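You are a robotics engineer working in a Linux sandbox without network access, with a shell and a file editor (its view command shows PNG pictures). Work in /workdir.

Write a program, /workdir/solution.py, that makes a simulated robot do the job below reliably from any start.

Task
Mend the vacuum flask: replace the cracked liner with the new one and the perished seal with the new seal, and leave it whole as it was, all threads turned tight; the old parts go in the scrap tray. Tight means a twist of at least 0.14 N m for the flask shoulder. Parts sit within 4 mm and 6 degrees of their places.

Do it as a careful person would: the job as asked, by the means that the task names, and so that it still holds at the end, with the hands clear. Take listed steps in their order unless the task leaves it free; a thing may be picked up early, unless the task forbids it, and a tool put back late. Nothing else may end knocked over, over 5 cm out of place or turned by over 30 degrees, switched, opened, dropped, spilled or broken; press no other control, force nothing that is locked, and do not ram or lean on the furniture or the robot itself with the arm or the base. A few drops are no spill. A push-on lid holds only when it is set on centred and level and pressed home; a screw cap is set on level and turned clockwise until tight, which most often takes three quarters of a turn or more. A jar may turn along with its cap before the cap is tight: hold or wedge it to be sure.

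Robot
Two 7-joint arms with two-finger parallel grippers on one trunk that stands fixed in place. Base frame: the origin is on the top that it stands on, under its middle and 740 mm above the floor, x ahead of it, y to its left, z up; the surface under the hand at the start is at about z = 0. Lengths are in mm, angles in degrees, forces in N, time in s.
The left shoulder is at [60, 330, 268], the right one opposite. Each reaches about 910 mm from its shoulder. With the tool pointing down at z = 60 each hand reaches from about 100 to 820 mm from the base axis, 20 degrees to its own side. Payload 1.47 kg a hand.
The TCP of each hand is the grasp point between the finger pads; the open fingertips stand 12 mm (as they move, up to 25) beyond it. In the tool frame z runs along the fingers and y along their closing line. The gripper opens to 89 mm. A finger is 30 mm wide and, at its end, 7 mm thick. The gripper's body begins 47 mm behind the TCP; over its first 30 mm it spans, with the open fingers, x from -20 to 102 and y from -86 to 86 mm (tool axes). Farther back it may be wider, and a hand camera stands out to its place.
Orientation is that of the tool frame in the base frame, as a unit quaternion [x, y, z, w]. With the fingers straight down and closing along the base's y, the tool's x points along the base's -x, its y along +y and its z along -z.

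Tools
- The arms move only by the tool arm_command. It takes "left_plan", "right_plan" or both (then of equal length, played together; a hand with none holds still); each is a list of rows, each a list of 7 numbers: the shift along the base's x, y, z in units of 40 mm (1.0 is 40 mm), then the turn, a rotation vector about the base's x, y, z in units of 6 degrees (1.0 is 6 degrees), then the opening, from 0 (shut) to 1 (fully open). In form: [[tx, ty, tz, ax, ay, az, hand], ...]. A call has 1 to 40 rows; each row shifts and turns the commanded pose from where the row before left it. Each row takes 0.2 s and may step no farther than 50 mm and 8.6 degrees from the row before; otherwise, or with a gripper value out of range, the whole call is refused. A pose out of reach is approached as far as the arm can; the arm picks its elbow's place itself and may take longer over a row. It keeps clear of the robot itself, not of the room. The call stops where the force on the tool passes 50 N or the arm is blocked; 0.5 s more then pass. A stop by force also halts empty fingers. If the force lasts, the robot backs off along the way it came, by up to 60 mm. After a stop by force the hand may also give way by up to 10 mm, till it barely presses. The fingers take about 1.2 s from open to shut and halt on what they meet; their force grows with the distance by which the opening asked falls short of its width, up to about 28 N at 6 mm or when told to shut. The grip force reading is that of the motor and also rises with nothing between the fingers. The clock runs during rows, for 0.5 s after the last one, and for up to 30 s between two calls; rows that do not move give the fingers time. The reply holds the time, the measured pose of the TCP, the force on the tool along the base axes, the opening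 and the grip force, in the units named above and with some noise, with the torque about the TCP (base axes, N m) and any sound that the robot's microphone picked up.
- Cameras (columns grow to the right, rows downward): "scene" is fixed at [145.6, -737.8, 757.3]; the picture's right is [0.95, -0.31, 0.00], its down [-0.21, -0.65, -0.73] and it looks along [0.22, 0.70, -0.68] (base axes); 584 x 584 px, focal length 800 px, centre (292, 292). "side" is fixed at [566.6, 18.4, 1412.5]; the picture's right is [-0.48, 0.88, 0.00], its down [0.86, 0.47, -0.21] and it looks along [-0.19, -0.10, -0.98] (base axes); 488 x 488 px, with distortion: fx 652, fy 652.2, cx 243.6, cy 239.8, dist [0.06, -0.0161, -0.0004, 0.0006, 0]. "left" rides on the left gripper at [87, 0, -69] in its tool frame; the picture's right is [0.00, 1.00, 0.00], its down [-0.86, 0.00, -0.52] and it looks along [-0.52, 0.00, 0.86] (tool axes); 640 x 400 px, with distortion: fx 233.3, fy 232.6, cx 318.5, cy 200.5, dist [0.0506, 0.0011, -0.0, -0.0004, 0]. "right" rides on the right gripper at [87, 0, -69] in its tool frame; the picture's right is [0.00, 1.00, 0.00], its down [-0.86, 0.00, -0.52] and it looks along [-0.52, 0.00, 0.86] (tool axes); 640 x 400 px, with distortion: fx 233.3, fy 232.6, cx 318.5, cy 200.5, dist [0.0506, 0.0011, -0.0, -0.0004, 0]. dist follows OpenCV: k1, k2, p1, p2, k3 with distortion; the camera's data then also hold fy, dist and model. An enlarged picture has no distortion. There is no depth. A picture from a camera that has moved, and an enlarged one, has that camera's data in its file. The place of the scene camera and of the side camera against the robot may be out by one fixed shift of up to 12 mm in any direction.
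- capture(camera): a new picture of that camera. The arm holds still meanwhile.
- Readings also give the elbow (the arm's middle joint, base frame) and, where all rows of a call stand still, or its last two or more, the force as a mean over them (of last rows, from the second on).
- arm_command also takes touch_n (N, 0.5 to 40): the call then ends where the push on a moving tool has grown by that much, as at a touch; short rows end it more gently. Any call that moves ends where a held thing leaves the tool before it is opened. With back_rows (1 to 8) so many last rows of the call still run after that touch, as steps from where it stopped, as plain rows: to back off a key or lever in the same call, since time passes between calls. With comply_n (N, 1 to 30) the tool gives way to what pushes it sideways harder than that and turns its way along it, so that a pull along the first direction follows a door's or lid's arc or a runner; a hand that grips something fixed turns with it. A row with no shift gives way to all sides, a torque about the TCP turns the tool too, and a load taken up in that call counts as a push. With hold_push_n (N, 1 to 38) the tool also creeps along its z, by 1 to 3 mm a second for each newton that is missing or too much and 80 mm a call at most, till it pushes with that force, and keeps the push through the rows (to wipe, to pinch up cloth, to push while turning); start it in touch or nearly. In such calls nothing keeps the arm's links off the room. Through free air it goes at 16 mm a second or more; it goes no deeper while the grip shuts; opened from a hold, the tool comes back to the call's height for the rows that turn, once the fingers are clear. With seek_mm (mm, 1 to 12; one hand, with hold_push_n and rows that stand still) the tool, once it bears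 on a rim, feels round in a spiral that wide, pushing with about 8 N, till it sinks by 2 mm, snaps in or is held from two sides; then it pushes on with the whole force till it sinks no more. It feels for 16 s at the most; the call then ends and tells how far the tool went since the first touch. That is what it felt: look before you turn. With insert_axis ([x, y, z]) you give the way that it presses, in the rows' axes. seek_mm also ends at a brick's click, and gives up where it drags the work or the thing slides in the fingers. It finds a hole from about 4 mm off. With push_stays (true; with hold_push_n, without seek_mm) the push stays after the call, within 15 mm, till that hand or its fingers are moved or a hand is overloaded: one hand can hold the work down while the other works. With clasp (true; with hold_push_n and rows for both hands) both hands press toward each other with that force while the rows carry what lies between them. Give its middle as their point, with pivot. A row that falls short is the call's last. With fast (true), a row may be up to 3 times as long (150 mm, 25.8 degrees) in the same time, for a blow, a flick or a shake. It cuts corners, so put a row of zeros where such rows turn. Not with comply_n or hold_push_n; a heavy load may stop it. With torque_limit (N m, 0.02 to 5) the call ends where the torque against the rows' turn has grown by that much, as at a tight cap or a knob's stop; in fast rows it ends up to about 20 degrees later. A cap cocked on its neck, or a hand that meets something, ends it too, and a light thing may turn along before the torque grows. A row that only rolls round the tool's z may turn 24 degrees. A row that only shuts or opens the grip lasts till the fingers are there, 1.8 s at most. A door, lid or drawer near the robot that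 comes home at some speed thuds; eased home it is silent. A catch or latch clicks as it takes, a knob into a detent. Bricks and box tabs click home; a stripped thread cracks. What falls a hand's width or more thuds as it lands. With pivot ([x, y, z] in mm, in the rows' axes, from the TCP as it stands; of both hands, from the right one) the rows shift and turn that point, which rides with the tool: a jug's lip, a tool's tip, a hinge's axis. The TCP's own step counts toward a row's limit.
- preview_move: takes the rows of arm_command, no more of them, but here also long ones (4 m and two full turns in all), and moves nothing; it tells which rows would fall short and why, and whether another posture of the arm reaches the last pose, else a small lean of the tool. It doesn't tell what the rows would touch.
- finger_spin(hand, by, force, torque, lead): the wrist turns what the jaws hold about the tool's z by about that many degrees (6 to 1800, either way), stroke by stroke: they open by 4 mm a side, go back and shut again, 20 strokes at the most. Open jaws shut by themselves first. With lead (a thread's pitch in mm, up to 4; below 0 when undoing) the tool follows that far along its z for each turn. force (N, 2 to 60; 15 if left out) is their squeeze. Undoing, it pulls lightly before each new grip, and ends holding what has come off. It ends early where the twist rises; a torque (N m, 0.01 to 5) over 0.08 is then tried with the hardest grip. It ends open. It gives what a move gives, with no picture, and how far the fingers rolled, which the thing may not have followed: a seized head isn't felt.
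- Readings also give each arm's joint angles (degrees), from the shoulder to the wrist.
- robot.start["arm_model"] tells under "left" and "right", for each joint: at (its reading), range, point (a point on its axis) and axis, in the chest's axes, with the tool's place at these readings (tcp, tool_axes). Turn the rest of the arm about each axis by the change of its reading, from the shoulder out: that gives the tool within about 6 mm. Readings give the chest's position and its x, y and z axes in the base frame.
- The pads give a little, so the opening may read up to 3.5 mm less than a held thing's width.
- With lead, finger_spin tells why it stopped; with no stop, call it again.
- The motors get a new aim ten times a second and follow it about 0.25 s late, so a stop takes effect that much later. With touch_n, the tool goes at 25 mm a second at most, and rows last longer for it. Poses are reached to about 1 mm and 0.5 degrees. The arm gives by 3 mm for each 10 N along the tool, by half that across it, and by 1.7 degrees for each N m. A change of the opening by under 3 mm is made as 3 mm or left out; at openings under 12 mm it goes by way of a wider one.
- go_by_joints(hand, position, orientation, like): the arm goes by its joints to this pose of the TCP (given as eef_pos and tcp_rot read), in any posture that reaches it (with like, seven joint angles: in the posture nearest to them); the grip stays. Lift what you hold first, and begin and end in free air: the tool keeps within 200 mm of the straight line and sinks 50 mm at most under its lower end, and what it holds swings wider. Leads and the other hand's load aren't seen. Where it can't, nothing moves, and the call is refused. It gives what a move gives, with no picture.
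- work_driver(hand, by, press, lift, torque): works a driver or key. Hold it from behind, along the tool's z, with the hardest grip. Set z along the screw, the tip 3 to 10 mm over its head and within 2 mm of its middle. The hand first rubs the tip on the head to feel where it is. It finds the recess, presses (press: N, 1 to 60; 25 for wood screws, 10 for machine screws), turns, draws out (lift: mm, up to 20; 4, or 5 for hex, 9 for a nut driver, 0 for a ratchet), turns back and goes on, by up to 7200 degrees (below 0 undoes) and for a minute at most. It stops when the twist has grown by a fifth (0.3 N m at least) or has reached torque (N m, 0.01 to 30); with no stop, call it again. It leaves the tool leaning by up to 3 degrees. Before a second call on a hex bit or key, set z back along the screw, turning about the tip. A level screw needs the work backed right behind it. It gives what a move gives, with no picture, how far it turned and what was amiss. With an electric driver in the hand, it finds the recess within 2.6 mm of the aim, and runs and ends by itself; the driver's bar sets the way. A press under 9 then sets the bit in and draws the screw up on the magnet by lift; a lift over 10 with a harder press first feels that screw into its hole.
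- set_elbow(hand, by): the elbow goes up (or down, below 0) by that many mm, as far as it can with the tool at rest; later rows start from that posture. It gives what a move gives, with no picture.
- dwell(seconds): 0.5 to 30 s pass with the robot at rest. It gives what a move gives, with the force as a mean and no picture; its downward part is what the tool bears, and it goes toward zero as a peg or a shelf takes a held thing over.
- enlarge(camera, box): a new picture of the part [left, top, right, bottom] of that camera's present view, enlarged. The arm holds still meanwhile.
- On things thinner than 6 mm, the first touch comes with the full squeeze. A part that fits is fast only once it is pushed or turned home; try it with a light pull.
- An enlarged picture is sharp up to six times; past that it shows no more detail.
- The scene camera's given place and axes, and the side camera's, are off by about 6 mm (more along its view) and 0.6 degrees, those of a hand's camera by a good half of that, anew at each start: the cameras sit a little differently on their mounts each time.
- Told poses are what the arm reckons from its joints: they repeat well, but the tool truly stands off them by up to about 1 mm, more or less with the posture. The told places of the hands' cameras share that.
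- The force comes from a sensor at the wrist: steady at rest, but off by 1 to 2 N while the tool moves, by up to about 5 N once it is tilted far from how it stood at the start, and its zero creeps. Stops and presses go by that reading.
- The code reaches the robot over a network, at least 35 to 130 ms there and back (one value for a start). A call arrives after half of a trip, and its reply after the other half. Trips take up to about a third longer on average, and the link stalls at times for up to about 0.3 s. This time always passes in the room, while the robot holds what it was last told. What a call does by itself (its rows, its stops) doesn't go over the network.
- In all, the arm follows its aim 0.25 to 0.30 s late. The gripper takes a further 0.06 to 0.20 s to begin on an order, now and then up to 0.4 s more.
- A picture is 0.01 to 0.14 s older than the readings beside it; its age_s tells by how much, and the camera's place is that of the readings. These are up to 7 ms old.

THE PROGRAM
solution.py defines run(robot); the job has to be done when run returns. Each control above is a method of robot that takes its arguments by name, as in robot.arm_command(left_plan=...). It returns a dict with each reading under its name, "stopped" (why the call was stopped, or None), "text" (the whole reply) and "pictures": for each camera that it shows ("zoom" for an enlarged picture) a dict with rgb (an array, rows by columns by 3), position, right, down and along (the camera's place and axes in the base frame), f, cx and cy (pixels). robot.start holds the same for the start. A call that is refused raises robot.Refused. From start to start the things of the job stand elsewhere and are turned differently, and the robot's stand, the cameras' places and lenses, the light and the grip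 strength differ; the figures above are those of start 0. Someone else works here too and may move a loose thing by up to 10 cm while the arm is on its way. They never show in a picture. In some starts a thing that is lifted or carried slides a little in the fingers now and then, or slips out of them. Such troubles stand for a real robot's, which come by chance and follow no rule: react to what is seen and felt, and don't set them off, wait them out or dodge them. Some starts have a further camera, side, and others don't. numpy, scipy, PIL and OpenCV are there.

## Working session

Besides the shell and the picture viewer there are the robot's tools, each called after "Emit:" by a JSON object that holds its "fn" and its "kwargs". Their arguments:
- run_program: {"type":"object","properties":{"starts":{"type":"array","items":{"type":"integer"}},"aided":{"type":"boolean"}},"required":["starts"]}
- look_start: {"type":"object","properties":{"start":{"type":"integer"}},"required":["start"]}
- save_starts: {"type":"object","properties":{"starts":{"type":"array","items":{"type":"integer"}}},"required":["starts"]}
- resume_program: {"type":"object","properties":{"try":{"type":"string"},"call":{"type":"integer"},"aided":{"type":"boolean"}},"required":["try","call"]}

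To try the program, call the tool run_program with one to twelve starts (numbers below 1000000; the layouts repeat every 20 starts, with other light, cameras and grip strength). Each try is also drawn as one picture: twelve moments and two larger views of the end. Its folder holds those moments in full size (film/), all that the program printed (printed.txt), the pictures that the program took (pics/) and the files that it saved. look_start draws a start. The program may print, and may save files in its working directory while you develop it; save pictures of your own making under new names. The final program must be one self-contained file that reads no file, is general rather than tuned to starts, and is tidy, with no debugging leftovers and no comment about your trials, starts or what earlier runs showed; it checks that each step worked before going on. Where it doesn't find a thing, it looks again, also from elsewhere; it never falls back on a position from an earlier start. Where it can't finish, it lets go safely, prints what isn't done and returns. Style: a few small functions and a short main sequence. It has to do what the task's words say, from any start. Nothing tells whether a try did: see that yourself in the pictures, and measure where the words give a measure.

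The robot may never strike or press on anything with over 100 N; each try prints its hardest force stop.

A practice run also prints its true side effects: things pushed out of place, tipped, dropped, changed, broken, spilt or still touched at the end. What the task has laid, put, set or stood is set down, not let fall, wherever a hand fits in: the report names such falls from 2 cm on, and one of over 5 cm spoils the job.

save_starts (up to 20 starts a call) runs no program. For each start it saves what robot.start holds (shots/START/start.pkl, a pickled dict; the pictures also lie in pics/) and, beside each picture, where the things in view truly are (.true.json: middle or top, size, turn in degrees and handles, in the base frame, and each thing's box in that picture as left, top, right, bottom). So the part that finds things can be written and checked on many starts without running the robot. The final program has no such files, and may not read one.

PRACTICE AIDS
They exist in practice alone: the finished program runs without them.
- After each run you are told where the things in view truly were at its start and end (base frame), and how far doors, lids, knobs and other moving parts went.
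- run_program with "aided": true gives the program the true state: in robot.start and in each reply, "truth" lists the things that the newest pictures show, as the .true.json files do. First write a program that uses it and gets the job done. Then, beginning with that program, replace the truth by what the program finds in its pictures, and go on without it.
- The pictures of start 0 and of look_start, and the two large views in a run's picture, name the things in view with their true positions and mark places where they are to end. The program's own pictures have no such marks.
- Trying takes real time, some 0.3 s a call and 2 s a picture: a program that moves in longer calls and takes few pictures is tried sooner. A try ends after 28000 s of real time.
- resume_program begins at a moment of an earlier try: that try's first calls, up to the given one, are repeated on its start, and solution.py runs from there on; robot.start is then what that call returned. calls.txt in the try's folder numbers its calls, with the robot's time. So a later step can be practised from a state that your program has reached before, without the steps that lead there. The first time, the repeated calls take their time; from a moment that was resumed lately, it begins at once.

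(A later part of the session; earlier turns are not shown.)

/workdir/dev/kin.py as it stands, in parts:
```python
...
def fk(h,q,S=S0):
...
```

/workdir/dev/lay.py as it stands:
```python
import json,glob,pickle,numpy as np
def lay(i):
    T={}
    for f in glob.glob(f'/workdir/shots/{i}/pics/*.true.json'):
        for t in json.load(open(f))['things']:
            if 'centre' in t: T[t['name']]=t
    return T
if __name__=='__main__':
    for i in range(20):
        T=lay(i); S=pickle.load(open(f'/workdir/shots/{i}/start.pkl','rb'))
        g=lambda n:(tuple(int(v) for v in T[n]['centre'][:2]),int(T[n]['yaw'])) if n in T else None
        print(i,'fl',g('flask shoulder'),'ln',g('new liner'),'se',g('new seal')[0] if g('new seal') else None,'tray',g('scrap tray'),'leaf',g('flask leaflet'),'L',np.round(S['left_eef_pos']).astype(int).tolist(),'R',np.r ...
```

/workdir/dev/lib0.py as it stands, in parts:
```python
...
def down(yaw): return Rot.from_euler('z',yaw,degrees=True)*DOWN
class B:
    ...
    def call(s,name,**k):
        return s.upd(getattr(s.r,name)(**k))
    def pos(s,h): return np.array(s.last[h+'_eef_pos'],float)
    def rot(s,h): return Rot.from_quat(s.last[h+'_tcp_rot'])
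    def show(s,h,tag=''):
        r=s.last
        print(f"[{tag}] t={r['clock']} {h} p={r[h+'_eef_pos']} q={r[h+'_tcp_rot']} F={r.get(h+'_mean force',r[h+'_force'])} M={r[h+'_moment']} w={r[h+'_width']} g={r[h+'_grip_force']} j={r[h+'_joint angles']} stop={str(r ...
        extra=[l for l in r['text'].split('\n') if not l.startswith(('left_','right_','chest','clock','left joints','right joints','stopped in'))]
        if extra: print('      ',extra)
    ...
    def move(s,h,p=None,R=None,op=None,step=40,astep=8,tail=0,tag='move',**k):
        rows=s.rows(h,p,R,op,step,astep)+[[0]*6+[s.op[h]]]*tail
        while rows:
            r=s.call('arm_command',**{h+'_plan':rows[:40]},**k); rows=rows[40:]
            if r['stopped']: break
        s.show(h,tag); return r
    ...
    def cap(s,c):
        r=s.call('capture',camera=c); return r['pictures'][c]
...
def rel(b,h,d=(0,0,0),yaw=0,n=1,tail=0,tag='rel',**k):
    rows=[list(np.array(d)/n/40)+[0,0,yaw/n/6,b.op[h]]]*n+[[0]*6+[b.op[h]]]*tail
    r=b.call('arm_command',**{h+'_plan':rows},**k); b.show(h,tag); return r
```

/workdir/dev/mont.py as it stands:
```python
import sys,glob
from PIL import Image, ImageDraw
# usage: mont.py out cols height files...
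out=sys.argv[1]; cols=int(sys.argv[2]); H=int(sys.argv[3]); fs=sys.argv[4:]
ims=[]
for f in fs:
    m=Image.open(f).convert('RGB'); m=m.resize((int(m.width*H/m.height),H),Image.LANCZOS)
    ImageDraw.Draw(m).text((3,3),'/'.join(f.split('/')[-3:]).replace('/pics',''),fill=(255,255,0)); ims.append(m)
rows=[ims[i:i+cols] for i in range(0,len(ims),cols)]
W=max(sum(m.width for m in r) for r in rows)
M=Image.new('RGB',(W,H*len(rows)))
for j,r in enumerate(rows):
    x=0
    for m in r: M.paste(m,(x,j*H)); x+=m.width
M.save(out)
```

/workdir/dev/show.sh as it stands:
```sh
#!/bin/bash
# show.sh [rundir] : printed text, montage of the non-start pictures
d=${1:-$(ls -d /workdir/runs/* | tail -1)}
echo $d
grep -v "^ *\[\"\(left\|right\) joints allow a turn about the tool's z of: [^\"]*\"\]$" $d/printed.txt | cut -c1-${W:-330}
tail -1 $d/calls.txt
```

```bash
cd /workdir; cat > dev/t2.py <<'E'
import sys; sys.path.insert(0,'/workdir/dev')
from kin import *
from lay import lay
import collections
sz=collections.defaultdict(set)
for i in range(20):
    for n,t in lay(i).items(): sz[n].add((tuple(t['size']),tuple(t['foot_top_z'])))
for n in sz: print(n,sz[n])
for i in range(20):
    S=pickle.load(open(f'/workdir/shots/{i}/start.pkl','rb'))
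    print(i,np.array(S['left_joint angles']),np.array(S['right_joint angles']),S['chest position'])
for q in ([0,0,0,90,0,90,0],[0,-30,0,90,0,60,0],[0,-30,0,60,0,120,0],[0,-45,0,60,0,120,0]):
    for h in('left','right'):
        P,A,t,R=fk(h,q); print(h,q,'elbow',P[3],'wrist',P[5],'tcp',t,'x',R[:,0],'z',R[:,2])
E
python3 dev/t2.py
```

```text
flask body {((146.0, 95.0, 135.0), (0.0, 135.0))}
new liner {((78.0, 78.0, 185.0), (4.0, 189.0))}
new seal {((44.0, 44.0, 12.0), (0.0, 12.0))}
flask cover {((59.0, 59.0, 72.0), (171.0, 243.0))}
flask shoulder {((94.0, 94.0, 86.0), (123.0, 209.0))}
scrap tray {((150.0, 230.0, 35.0), (0.0, 35.0))}
flask leaflet {((420.0, 193.0, 265.0), (0.0, 265.0))}
liner carton {((90.0, 90.0, 50.0), (0.0, 50.0))}
0 [  46.7  -13.9   -8.8  100.3   -2.1   93.5 -141.9] [  61.4  -46.4  -21.6  116.3  -16.2  107.3 -138.7] [0.1, -0.1, 268.1]
1 [  70.4  -30.5  -27.1  103.1  -13.9  104.3 -136.9] [  56.   -20.2  -17.7  109.4   -6.    90.  -140.6] [0.1, -0.1, 268.1]
2 [-48.  -39.2  22.4 112.7  14.4 103.9 153.3] [  48.    -1.7    5.    77.8    0.1  103.9 -127.1] [-0.1, -0.1, 268.0]
3 [  33.3   -6.1    6.2   89.4    0.7   96.7 -140.4] [  67.9  -40.1  -26.5  118.6  -16.9   97.9 -135.5] [-0.0, -0.0, 267.9]
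4 [  68.2  -51.5  -33.3  119.1  -26.6  105.2 -141.6] [  37.4   -1.1    6.9   90.5    0.1   90.9 -135.7] [0.1, -0.1, 267.8]
5 [  67.3  -41.5  -24.7  112.7  -16.7  105.4 -136.3] [  47.5  -13.4  -10.    94.4   -2.4   98.8 -142.6] [-0.0, -0.1, 267.9]
6 [-58.5 -24.4  19.7 101.    8.2 102.  141.3] [  48.8   -0.6    4.9   76.6    0.1  104.  -126.3] [-0.0, -0.0, 267.9]
7 [  50.2  -13.5  -11.7   98.1   -2.9   95.2 -141.2] [  69.4  -33.9  -26.4  105.9  -14.8  104.7 -136.8] [-0.1, -0.1, 268.1]
8 [  54.5  -32.1  -18.5  109.8   -9.8  100.6 -143.3] [  34.7   -8.9    3.    91.5    0.5   97.4 -142.3] [-0.0, 0.0, 268.0]
9 [  75.2  -43.7  -27.3  109.8  -19.7  109.6 -132.1] [  36.9   -3.4    5.1   88.7    0.3   94.7 -138.1] [0.0, 0.0, 267.9]
10 [-43.5 -21.2  16.4 105.1   5.9  95.2 152.4] [  38.3   -0.6    5.4   85.4    0.    95.2 -136.2] [-0.0, 0.1, 268.1]
11 [  39.2  -14.7    7.9  102.3    2.    92.3 -133.1] [  71.9  -54.7  -33.2  117.3  -28.4  109.8 -139.4] [-0.2, -0.1, 268.1]
12 [  67.1  -20.9  -25.7  102.    -9.    97.  -138.1] [  70.1  -29.5  -27.2  103.2  -13.4  103.2 -137.1] [0.0, 0.1, 268.1]
13 [  50.6  -29.6  -15.9  113.2   -7.7   95.4 -144.1] [  55.2  -17.2  -16.5  101.6   -4.8   95.  -141.1] [0.0, 0.1, 268.2]
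14 [  49.7  -16.1  -11.4  108.7   -3.2   87.1 -141.1] [  67.4  -32.7  -25.9  110.6  -13.8   99.1 -137.2] [0.2, -0.1, 268.0]
15 [  58.6  -31.6  -20.6  105.6  -10.9  104.1 -141.9] [  56.   -18.3  -17.2  106.5   -5.3   91.  -140.4] [0.1, 0.0, 267.8]
16 [  83.7  -28.8  -43.7   94.9  -20.2  105.7 -142. ] [  69.8  -26.5  -27.6  106.6  -12.    97.2 -136.8] [-0.2, 0.1, 267.8]
17 [  65.5  -43.3  -25.2  121.   -17.3   99.1 -136.2] [  34.9   -4.5    3.6   79.7    0.2  104.8 -141.6] [0.2, -0.1, 268.1]
18 [  34.1   -8.4    3.1   88.1    0.5  100.3 -142.7] [  69.9  -31.1  -27.   104.3  -13.9  103.4 -137. ] [0.0, -0.0, 268.0]
19 [  56.3  -15.9  -17.6   95.7   -4.8   99.5 -141.3] [  70.5  -24.3  -27.8  100.6  -11.4  101.1 -137.4] [0.1, -0.1, 268.1]
left [0, 0, 0, 90, 0, 90, 0] elbow [112.6 329.9 561.1] wrist [455.1 329.8 638.6] tcp [531.1 329.8 391.8] x [ 1. -0.  0.] z [ 0. -0. -1.]
right [0, 0, 0, 90, 0, 90, 0] elbow [ 112.6 -330.1  561.2] wrist [ 455.1 -330.2  638.6] tcp [ 531.2 -330.2  391.9] x [ 1. -0.  0.] z [ 0.  0. -1.]
left [0, -30, 0, 90, 0, 60, 0] elbow [-41.  329.9 548.1] wrist [216.9 329.9 786.5] tcp [468.7 329.8 728.9] x [ 0.5 -0.   0.9] z [ 0.9 -0.  -0.5]
right [0, -30, 0, 90, 0, 60, 0] elbow [ -41.  -330.1  548.1] wrist [ 216.9 -330.1  786.5] tcp [ 468.6 -330.2  729. ] x [ 0.5 -0.   0.9] z [ 0.9  0.  -0.5]
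left [0, -30, 0, 60, 0, 120, 0] elbow [-41.  329.9 548.1] wrist [ 63.2 329.9 883.5] tcp [252.4 329.8 707.8] x [ 0.9 -0.   0.5] z [ 0.5 -0.  -0.9]
right [0, -30, 0, 60, 0, 120, 0] elbow [ -41.  -330.1  548.1] wrist [  63.2 -330.1  883.5] tcp [ 252.4 -330.2  707.9] x [ 0.9 -0.   0.5] z [ 0.5  0.  -0.9]
left [0, -45, 0, 60, 0, 120, 0] elbow [-110.   329.9  512.4] wrist [-96.2 329.9 863.3] tcp [132.  329.8 742.6] x [ 0.7 -0.   0.7] z [ 0.7 -0.  -0.7]
right [0, -45, 0, 60, 0, 120, 0] elbow [-110.  -330.1  512.4] wrist [ -96.2 -330.1  863.4] tcp [ 132.1 -330.2  742.7] x [ 0.7 -0.   0.7] z [ 0.7  0.  -0.7]
```

View /workdir/runs/015_start0/film.png

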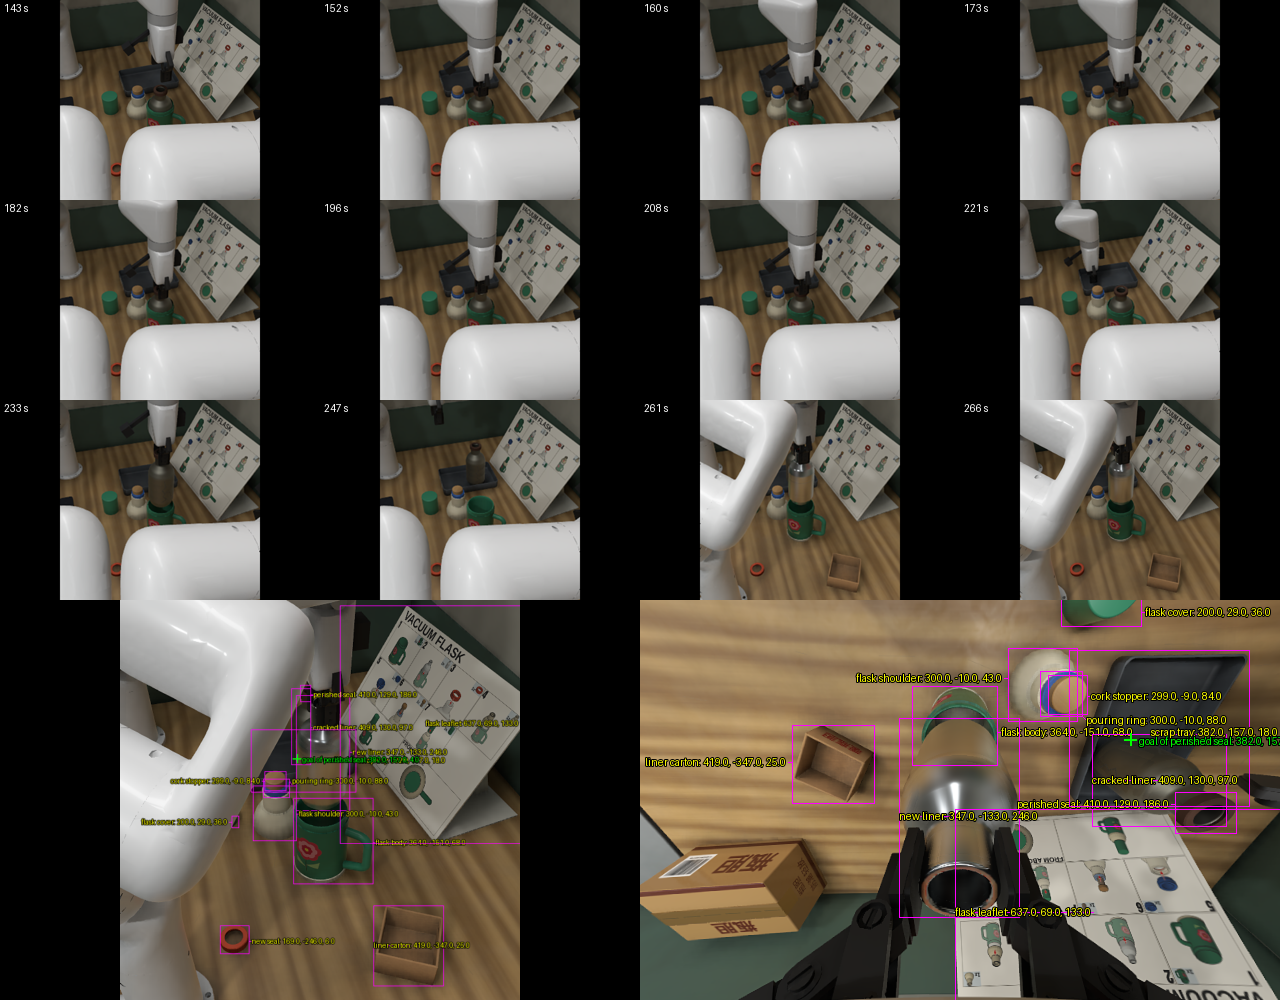

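```bash
cd /workdir; cat > dev/e1.py <<'E'
def head(a,lean=0,laz=0):
    R=down(a-180)
    return Rot.from_rotvec(np.radians(lean)*np.array([np.sin(np.radians(laz)),-np.cos(np.radians(laz)),0]))*R
def prev(b,h,p,R,tag):
    d=np.array(p,float)-b.pos(h); a=(R*b.rot(h).inv()).as_rotvec(degrees=True)
    rows=[[0,0,0]+list(a/6)+[1],[d[0]/40,d[1]/40,0,0,0,0,1],[0,0,d[2]/40,0,0,0,1]]
    try:
        r=b.r.preview_move(**{h+'_plan':rows}); print(tag,p,{k:v for k,v in r.items() if k not in('pictures','truth')})
    except b.r.Refused as e: print(tag,'refused',e)
def gbj(b,h,p,R,like):
    try:
        b.call('go_by_joints',hand=h,position=list(map(float,p)),orientation=list(R.as_quat()),like=like); b.show(h,'gbj')
    except b.r.Refused as e: print('refused',e)
def run(robot):
    b=B(robot)
    gbj(b,'left',[200,330,600],head(90),[0,-40,0,80,0,140,-90])
    b.cap('scene')
    h='right'
    gbj(b,h,[300,-150,400],head(37),[37,-20,0,110,0,90,0])
    b.cap('scene'); b.cap('right')
    for a in (37,127,-53):
        prev(b,h,[169,-246,25],head(a),f'seal {a}')
    prev(b,h,[169,-246,25],head(37,-15,37),f'seal lean')
    prev(b,h,[188,-211,25],head(37),f'seal')
    prev(b,h,[121,-15,200],head(79),f'flask')
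    prev(b,h,[319,326,230],head(68),f'tray')
    prev(b,h,[378,326,230],head(68,15,68),f'tray lean')
    b.move(h,[300,-150,350],tail=2)
    for i in range(4): rel(b,h,[0.5,0,0],tail=2)
    for i in range(4): rel(b,h,[-0.5,0,0],tail=2)
    for i in range(4): rel(b,h,[0,0.5,0],tail=2)
    for i in range(4): rel(b,h,[0,0,-0.5],tail=2)
    b.call('dwell',seconds=2); b.show(h)
E
cat dev/lib0.py dev/e1.py > solution.py
```

```text
(no output)
```

Emit:
{"fn": "run_program", "kwargs": {"starts": [0], "aided": true}}

```text
start 0: the program ran to its end; ended at 32 s after 31 calls; force stops 0; side effects: none; picture: runs/016_start0/film.png
truly, at the start (base frame, mm): flask body middle [357.0, -154.0, 68.0], turned -68.0 degrees; new liner middle [419.0, -347.0, 96.0], turned -122.0 degrees; new seal middle [169.0, -246.0, 6.0], turned 30.0 degrees; flask cover middle [348.0, -131.0, 207.0], turned -68.0 degrees; flask shoulder middle [348.0, -131.0, 166.0], turned -68.0 degrees; scrap tray top [383.0, 150.0, 4.0], turned 90.0 degrees; scrap tray middle [383.0, 150.0, 18.0], turned -90.0 degrees; flask leaflet middle [637.0, 69.0, 133.0], turned -84.0 degrees; liner carton middle [419.0, -347.0, 25.0], turned -122.0 degrees
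truly, at the end (base frame, mm): flask body middle [357.0, -154.0, 68.0], turned -68.0 degrees; new liner middle [419.0, -347.0, 96.0], turned -122.0 degrees; new seal middle [169.0, -246.0, 6.0], turned 30.0 degrees; flask cover middle [348.0, -131.0, 207.0], turned -68.0 degrees; flask shoulder middle [348.0, -131.0, 166.0], turned -68.0 degrees; scrap tray top [383.0, 150.0, 4.0], turned 90.0 degrees; liner carton middle [419.0, -347.0, 25.0], turned -122.0 degrees
q=[0.948, 0.319, 0.0, 0.0] F=[-0.02, -0.02, -0.01] M=[0.0, -0.01, 0.0] w=88.8 g=0.0 j=[36.1, -34.3, 0.4, 127.7, 0.2, 86.6, -0.8] stop=None
[rel] t=16.1 right p=[301.2, -150.6, 350.1] q=[0.948, 0.319, 0.0, 0.0] F=[0.0, -0.02, -0.01] M=[-0.01, 0.0, 0.0] w=88.8 g=0.1 j=[36.1, -34.3, 0.4, 127.7, 0.2, 86.6, -0.8] stop=None
[rel] t=17.3 right p=[301.2, -150.6, 350.1] q=[0.948, 0.319, 0.0, 0.0] F=[0.02, -0.02, -0.03] M=[0.01, 0.0, -0.01] w=88.8 g=0.0 j=[36.1, -34.3, 0.4, 127.7, 0.2, 86.6, -0.8] stop=None
[rel] t=18.5 right p=[300.2, -150.3, 350.2] q=[0.948, 0.319, 0.0, 0.0] F=[0.09, 0.12, 0.03] M=[-0.01, 0.01, 0.01] w=88.8 g=0.0 j=[36.1, -34.4, 0.5, 127.8, 0.3, 86.7, -0.7] stop=None
[rel] t=19.7 right p=[300.3, -150.3, 350.2] q=[0.948, 0.319, 0.0, 0.0] F=[0.13, 0.11, 0.04] M=[-0.03, 0.02, 0.0] w=88.8 g=0.0 j=[36.1, -34.4, 0.5, 127.8, 0.3, 86.7, -0.7] stop=None
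[rel] t=20.9 right p=[300.3, -150.3, 350.2] q=[0.948, 0.319, 0.0, 0.0] F=[0.12, 0.11, 0.04] M=[-0.01, 0.05, 0.0] w=88.8 g=0.0 j=[36.1, -34.4, 0.5, 127.8, 0.3, 86.7, -0.7] stop=None
[rel] t=22.1 right p=[299.6, -149.0, 349.9] q=[0.948, 0.319, 0.0, 0.0] F=[0.2, 0.17, -0.02] M=[-0.01, 0.02, 0.0] w=88.8 g=0.1 j=[36.2, -34.4, 0.7, 127.7, 0.3, 86.6, -0.5] stop=None
[rel] t=23.3 right p=[299.6, -149.0, 349.9] q=[0.948, 0.319, 0.0, 0.0] F=[0.22, 0.15, 0.0] M=[-0.02, 0.02, 0.0] w=88.8 g=0.1 j=[36.2, -34.4, 0.7, 127.7, 0.3, 86.6, -0.5] stop=None
[rel] t=24.5 right p=[300.0, -147.9, 350.1] q=[0.948, 0.319, 0.0, 0.0] F=[0.22, 0.18, 0.05] M=[-0.03, 0.03, -0.01] w=88.8 g=0.1 j=[36.2, -34.2, 0.7, 127.6, 0.4, 86.6, -0.5] stop=None
[rel] t=25.7 right p=[299.8, -148.1, 348.9] q=[0.948, 0.319, 0.0, 0.0] F=[0.04, 0.27, -0.03] M=[-0.03, 0.0, 0.0] w=88.8 g=0.0 j=[36.2, -34.3, 0.7, 127.8, 0.4, 86.4, -0.5] stop=None
[rel] t=26.9 right p=[299.8, -148.1, 348.9] q=[0.948, 0.319, 0.0, 0.0] F=[0.01, 0.26, 0.01] M=[-0.03, 0.01, 0.0] w=88.8 g=0.0 j=[36.2, -34.3, 0.7, 127.8, 0.4, 86.4, -0.5] stop=None
[rel] t=28.1 right p=[299.7, -148.0, 348.2] q=[0.948, 0.319, 0.0, 0.0] F=[0.03, 0.22, -0.03] M=[-0.03, 0.02, 0.01] w=88.8 g=0.0 j=[36.2, -34.3, 0.7, 128.0, 0.4, 86.3, -0.5] stop=None
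[rel] t=29.3 right p=[299.7, -148.0, 348.2] q=[0.948, 0.319, 0.0, 0.0] F=[0.06, 0.16, -0.02] M=[-0.02, 0.01, 0.01] w=88.8 g=0.0 j=[36.2, -34.3, 0.7, 128.0, 0.4, 86.3, -0.5] stop=None
[] t=31.9 right p=[299.7, -148.0, 348.2] q=[0.948, 0.319, 0.0, 0.0] F=[0.08, 0.17, -0.03] M=[-0.01, -0.01, 0.01] w=88.8 g=0.0 j=[36.2, -34.3, 0.7, 128.0, 0.4, 86.3, -0.5] stop=None
```

```bash
cd /workdir; W=700 dev/show.sh
```

```text
/workdir/runs/016_start0
[gbj] t=4.2 left p=[200.0, 330.1, 599.7] q=[0.708, 0.707, -0.002, 0.001] F=[-0.3, 0.0, -0.3] M=[0.01, -0.04, -0.01] w=88.8 g=0.2 j=[-89.2, -41.7, 16.7, 71.7, 20.8, 147.3, 31.0] stop=None
[gbj] t=7.8 right p=[300.1, -149.8, 400.1] q=[0.948, 0.318, 0.0, 0.0] F=[-0.1, 0.1, -0.1] M=[-0.01, 0.0, -0.01] w=88.8 g=0.1 j=[36.4, -32.2, 0.3, 117.9, 0.1, 94.3, -0.5] stop=None
seal 37 [169, -246, 25] {'stopped': None, 'text': 'right hand would fall short: row 3 (row 3: joint 2, 4 at its end (1 is at the shoulder); short by 77.0 mm and 0.0 degrees; another posture of the arm reaches the last pose)', 'right hand would fall short': 'row 3 (row 3: joint 2, 4 at its end (1 is at the shoulder); short by 77.0 mm and 0.0 degrees; another posture of the arm reaches the last pose)'}
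seal 127 [169, -246, 25] {'stopped': None, 'text': "right hand would fall short: row 3 (row 3: the arm would meet the robot's body; short by 234.0 mm and 0.0 degrees; no clear posture reaches the last pose from here; it does with the tool turned by [-18.0, 24.0, 0.0] degrees about the base axes)", 'right hand would fall short': "row 3 (row 3: the arm would meet the robot's body; short by 234.0 mm and 0.0 degrees; no clear posture reaches the last pose from here; it does with the tool turned by [-18.0, 24.0, 0.0] degrees about the base axes)"}
seal -53 [169, -246, 25] {'stopped': None, 'text': "right hand would fall short: row 3 (row 3: the arm would meet the robot's body; short by 223.0 mm and 0.0 degrees; no clear posture reaches the last pose from here; it does with the tool turned by [-30.0, 4.0, 0.0] degrees about the base axes)", 'right hand would fall short': "row 3 (row 3: the arm would meet the robot's body; short by 223.0 mm and 0.0 degrees; no clear posture reaches the last pose from here; it does with the tool turned by [-30.0, 4.0, 0.0] degrees about the base axes)"}
seal lean [169, -246, 25] {'stopped': None, 'text': 'every row is in reach', 'every row is in reach': ''}
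seal [188, -211, 25] {'stopped': None, 'text': "right hand would fall short: row 3 (row 3: the arm would meet the robot's body; short by 6.0 mm and 0.0 degrees; another posture of the arm reaches the last pose)", 'right hand would fall short': "row 3 (row 3: the arm would meet the robot's body; short by 6.0 mm and 0.0 degrees; another posture of the arm reaches the last pose)"}
flask [121, -15, 200] {'stopped': None, 'text': 'every row is in reach', 'every row is in reach': ''}
tray [319, 326, 230] {'stopped': None, 'text': 'right hand would fall short: row 2, 3 (row 2: the arm is stretched; short by 108.0 mm and 0.0 degrees; no clear posture reaches the last pose from here; it does with the tool turned by [14.0, -6.0, 0.0] degrees about the base axes)', 'right hand would fall short': 'row 2, 3 (row 2: the arm is stretched; short by 108.0 mm and 0.0 degrees; no clear posture reaches the last pose from here; it does with the tool turned by [14.0, -6.0, 0.0] degrees about the base axes)'}
tray lean [378, 326, 230] {'stopped': None, 'text': 'right hand would fall short: row 2, 3 (row 2: the arm is stretched; short by 48.0 mm and 0.0 degrees; another posture of the arm reaches the last pose)', 'right hand would fall short': 'row 2, 3 (row 2: the arm is stretched; short by 48.0 mm and 0.0 degrees; another posture of the arm reaches the last pose)'}
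[move] t=10.1 right p=[300.3, -150.3, 350.0] q=[0.948, 0.319, 0.0, 0.0] F=[0.21, 0.16, -0.28] M=[0.01, 0.02, -0.01] w=88.8 g=0.0 j=[36.1, -34.4, 0.5, 127.7, 0.2, 86.7, -0.7] stop=None
[rel] t=11.3 right p=[300.3, -150.3, 350.1] q=[0.948, 0.319, 0.0, 0.0] F=[0.03, -0.13, 0.03] M=[0.03, 0.01, 0.0] w=88.8 g=0.1 j=[36.1, -34.4, 0.5, 127.7, 0.2, 86.7, -0.7] stop=None
[rel] t=12.5 right p=[300.3, -150.3, 350.1] q=[0.948, 0.319, 0.0, 0.0] F=[0.0, -0.11, 0.02] M=[0.02, 0.0, -0.01] w=88.8 g=0.0 j=[36.1, -34.4, 0.5, 127.7, 0.2, 86.7, -0.7] stop=None
[rel] t=13.7 right p=[301.2, -150.6, 350.2] q=[0.948, 0.319, 0.0, 0.0] F=[0.01, -0.03, 0.01] M=[0.01, -0.01, -0.01] w=88.8 g=0.1 j=[36.1, -34.3, 0.4, 127.7, 0.2, 86.6, -0.8] stop=None
[rel] t=14.9 right p=[301.2, -150.6, 350.1] q=[0.948, 0.319, 0.0, 0.0] F=[-0.02, -0.02, -0.01] M=[0.0, -0.01, 0.0] w=88.8 g=0.0 j=[36.1, -34.3, 0.4, 127.7, 0.2, 86.6, -0.8] stop=None
[rel] t=16.1 right p=[301.2, -150.6, 350.1] q=[0.948, 0.319, 0.0, 0.0] F=[0.0, -0.02, -0.01] M=[-0.01, 0.0, 0.0] w=88.8 g=0.1 j=[36.1, -34.3, 0.4, 127.7, 0.2, 86.6, -0.8] stop=None
[rel] t=17.3 right p=[301.2, -150.6, 350.1] q=[0.948, 0.319, 0.0, 0.0] F=[0.02, -0.02, -0.03] M=[0.01, 0.0, -0.01] w=88.8 g=0.0 j=[36.1, -34.3, 0.4, 127.7, 0.2, 86.6, -0.8] stop=None
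[rel] t=18.5 right p=[300.2, -150.3, 350.2] q=[0.948, 0.319, 0.0, 0.0] F=[0.09, 0.12, 0.03] M=[-0.01, 0.01, 0.01] w=88.8 g=0.0 j=[36.1, -34.4, 0.5, 127.8, 0.3, 86.7, -0.7] stop=None
[rel] t=19.7 right p=[300.3, -150.3, 350.2] q=[0.948, 0.319, 0.0, 0.0] F=[0.13, 0.11, 0.04] M=[-0.03, 0.02, 0.0] w=88.8 g=0.0 j=[36.1, -34.4, 0.5, 127.8, 0.3, 86.7, -0.7] stop=None
[rel] t=20.9 right p=[300.3, -150.3, 350.2] q=[0.948, 0.319, 0.0, 0.0] F=[0.12, 0.11, 0.04] M=[-0.01, 0.05, 0.0] w=88.8 g=0.0 j=[36.1, -34.4, 0.5, 127.8, 0.3, 86.7, -0.7] stop=None
[rel] t=22.1 right p=[299.6, -149.0, 349.9] q=[0.948, 0.319, 0.0, 0.0] F=[0.2, 0.17, -0.02] M=[-0.01, 0.02, 0.0] w=88.8 g=0.1 j=[36.2, -34.4, 0.7, 127.7, 0.3, 86.6, -0.5] stop=None
[rel] t=23.3 right p=[299.6, -149.0, 349.9] q=[0.948, 0.319, 0.0, 0.0] F=[0.22, 0.15, 0.0] M=[-0.02, 0.02, 0.0] w=88.8 g=0.1 j=[36.2, -34.4, 0.7, 127.7, 0.3, 86.6, -0.5] stop=None
[rel] t=24.5 right p=[300.0, -147.9, 350.1] q=[0.948, 0.319, 0.0, 0.0] F=[0.22, 0.18, 0.05] M=[-0.03, 0.03, -0.01] w=88.8 g=0.1 j=[36.2, -34.2, 0.7, 127.6, 0.4, 86.6, -0.5] stop=None
[rel] t=25.7 right p=[299.8, -148.1, 348.9] q=[0.948, 0.319, 0.0, 0.0] F=[0.04, 0.27, -0.03] M=[-0.03, 0.0, 0.0] w=88.8 g=0.0 j=[36.2, -34.3, 0.7, 127.8, 0.4, 86.4, -0.5] stop=None
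[rel] t=26.9 right p=[299.8, -148.1, 348.9] q=[0.948, 0.319, 0.0, 0.0] F=[0.01, 0.26, 0.01] M=[-0.03, 0.01, 0.0] w=88.8 g=0.0 j=[36.2, -34.3, 0.7, 127.8, 0.4, 86.4, -0.5] stop=None
[rel] t=28.1 right p=[299.7, -148.0, 348.2] q=[0.948, 0.319, 0.0, 0.0] F=[0.03, 0.22, -0.03] M=[-0.03, 0.02, 0.01] w=88.8 g=0.0 j=[36.2, -34.3, 0.7, 128.0, 0.4, 86.3, -0.5] stop=None
[rel] t=29.3 right p=[299.7, -148.0, 348.2] q=[0.948, 0.319, 0.0, 0.0] F=[0.06, 0.16, -0.02] M=[-0.02, 0.01, 0.01] w=88.8 g=0.0 j=[36.2, -34.3, 0.7, 128.0, 0.4, 86.3, -0.5] stop=None
[] t=31.9 right p=[299.7, -148.0, 348.2] q=[0.948, 0.319, 0.0, 0.0] F=[0.08, 0.17, -0.03] M=[-0.01, -0.01, 0.01] w=88.8 g=0.0 j=[36.2, -34.3, 0.7, 128.0, 0.4, 86.3, -0.5] stop=None
31 31.9 s dwell
```

```bash
cd /workdir; ls runs/015_start0/pics | head -40; cat runs/015_start0/pics/$(ls runs/015_start0/pics | grep zoom.json | head -1); echo; grep -n -i "hold_push\|torque" -r runs/01*/solution.py | head -20; W=260 dev/show.sh runs/010_start0 | head -70
```

```text
230_right.json
230_right.png
237_left.json
237_left.png
242_left.json
242_left.png
245_left.json
245_left.png
249_left.json
249_left.png
250_zoom.json
250_zoom.png
253_left.json
253_left.png
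254_zoom.json
254_zoom.png
259_left.json
259_left.png
260_right.json
260_right.png
261_zoom.json
261_zoom.png
266_left.json
266_left.png
268_left.json
268_left.png
270_left.json
270_left.png
271_zoom.json
271_zoom.png
276_right.json
276_right.png
277_zoom.json
277_zoom.png
281_right.json
281_right.png
285_right.json
285_right.png
287_left.json
287_left.png
{"position": [233.8, 192.7, 198.9], "right": [0.0176, 0.9998, 0.0035], "down": [0.8573, -0.0169, 0.5146], "along": [0.5145, -0.006, -0.8574], "f": 547.3, "cx": 325.3, "cy": 259.4, "age_s": 0.055}
runs/010_start0/solution.py:81:            rel(b,h,yaw=60,n=3,hold_push_n=12,tag='turn')
runs/010_start0
[grip] t=111.7 left p=[347.5, -130.7, 202.3] q=[0.536, 0.844, 0.0, 0.003] F=[-0.1, -0.28, 0.26] M=[0.04, 0.01, 0.0] w=67.2 g=0.1 j=[72.2, 15.4, -15.7, 102.4, 4.5, 62.5, 170.2] stop=None
[rel] t=115.3 left p=[347.3, -130.5, 202.2] q=[0.045, 0.999, 0.001, 0.0] F=[-0.11, -0.41, 0.23] M=[0.06, 0.01, 0.01] w=67.2 g=0.1 j=[42.1, 15.8, 17.8, 102.1, -5.5, 63.0, -123.3] stop=None
[move] t=116.7 left p=[346.3, -130.2, 202.4] q=[0.171, 0.985, 0.001, 0.001] F=[-0.1, -0.2, 0.15] M=[0.05, 0.0, 0.01] w=67.2 g=0.1 j=[40.4, 15.8, 19.8, 102.3, -6.0, 63.0, -137.4] stop=None
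[grip] t=118.5 left p=[346.4, -130.0, 202.5] q=[0.171, 0.985, 0.0, 0.001] F=[-0.06, 0.01, 0.27] M=[0.03, 0.0, 0.01] w=50.8 g=27.2 j=[40.4, 15.7, 19.8, 102.4, -6.0, 62.9, -137.5] stop=None
[turn] t=119.7 left p=[347.0, -131.4, 203.2] q=[-0.344, 0.939, 0.002, 0.0] F=[-2.6, 3.4, 12.0] M=[0.22, 0.2, 0.0] w=50.8 g=27.4 j=[45.6, 15.7, 14.1, 101.7, -4.3, 63.3, -78.7] stop=None
[pull] t=121.3 left p=[346.5, -130.5, 206.7] q=[-0.343, 0.939, 0.003, 0.0] F=[0.23, -0.03, -4.2] M=[0.04, 0.05, 0.0] w=50.8 g=26.8 j=[45.5, 15.4, 14.2, 101.6, -4.2, 63.8, -78.9] stop=None
   T flask body [362.0, -149.0, 71.0] yaw -51.0 tilt 0 [3.0, 139.0]
   T flask shoulder [347.0, -130.0, 176.0] yaw -86.0 tilt 0 [132.0, 219.0]
[down] t=122.8 left p=[346.6, -131.0, 203.6] q=[-0.343, 0.939, 0.002, 0.0] F=[-0.5, 0.5, -0.6] M=[0.04, -0.02, 0.01] w=50.8 g=27.1 j=[45.4, 15.6, 14.2, 101.9, -4.3, 63.2, -78.7] stop=stopped in row 3 (left hand): the force on the tool changed by as much
[turn] t=124.0 left p=[347.7, -132.3, 203.1] q=[0.766, -0.643, 0.003, 0.001] F=[-0.3, 0.0, 11.6] M=[0.18, -0.03, -0.1] w=50.8 g=26.8 j=[50.3, 15.2, 8.7, 102.1, -2.5, 62.5, -20.2] stop=None
[pull] t=125.6 left p=[346.8, -131.0, 207.6] q=[0.767, -0.642, -0.001, 0.002] F=[0.23, -0.06, -0.83] M=[0.02, 0.05, -0.01] w=50.8 g=27.1 j=[50.1, 15.0, 8.8, 101.6, -2.1, 63.6, -20.4] stop=None
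   T flask body [363.0, -149.0, 68.0] yaw -48.0 tilt 0 [0.0, 135.0]
   T flask shoulder [346.0, -130.0, 176.0] yaw -26.0 tilt 0 [133.0, 220.0]
[pull] t=127.5 left p=[346.7, -130.4, 238.2] q=[0.767, -0.642, -0.001, 0.002] F=[0.01, 0.0, -0.81] M=[0.01, 0.02, 0.01] w=50.8 g=27.3 j=[49.9, 13.7, 9.0, 98.3, -1.9, 68.2, -20.5] stop=None
[pull] t=129.2 left p=[346.7, -130.4, 297.8] q=[0.767, -0.642, -0.001, 0.002] F=[0.0, -0.01, -0.39] M=[0.04, 0.02, 0.01] w=50.8 g=27.2 j=[49.7, 12.8, 9.5, 89.8, -1.8, 77.7, -20.6] stop=None
   T flask body [363.0, -149.0, 68.0] [146.0, 95.0, 135.0] yaw -48.0 tilt 0 [0.0, 135.0]
   T new liner [419.0, -347.0, 96.0] [78.0, 78.0, 185.0] yaw -122.0 tilt 0 [4.0, 189.0]
   T new seal [169.0, -246.0, 6.0] [44.0, 44.0, 12.0] yaw 30.0 tilt 0 [0.0, 12.0]
   T pouring ring [347.0, -130.0, 312.0] [47.0, 47.0, 20.0] yaw -26.0 tilt 0 [302.0, 322.0]
   T cork stopper [347.0, -130.0, 308.0] [38.0, 38.0, 58.0] yaw -26.0 tilt 0 [279.0, 337.0]
   T flask cover [200.0, 29.0, 36.0] [59.0, 59.0, 72.0] yaw -68.0 tilt 0 [0.0, 72.0]
   T flask shoulder [346.0, -130.0, 267.0] [94.0, 94.0, 86.0] yaw -26.0 tilt 0 [223.0, 310.0]
   T spares carton [683.0, -580.0, 60.0] [220.0, 150.0, 120.0] yaw -86.0 tilt 0 [0.0, 120.0]
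   T cracked liner [346.0, -130.0, 103.0] [78.0, 78.0, 185.0] yaw -48.0 tilt 0 [10.0, 195.0]
   T perished seal [346.0, -130.0, 192.0] [44.0, 44.0, 12.0] yaw -48.0 tilt 0 [186.0, 198.0]
124 129.5 s capture
```

```bash
cd /workdir; python3 dev/mont.py v/z1.png 3 300 $(ls runs/010_start0/pics/*zoom.png | head -3) $(ls runs/011_start0/pics/*zoom.png | head -6) $(ls runs/015_start0/pics/*zoom.png | head -6); python3 dev/mont.py v/z2.png 2 400 runs/016_start0/pics/00[1-9]*.png runs/016_start0/pics/000_side.png
```

```text
(no output)
```

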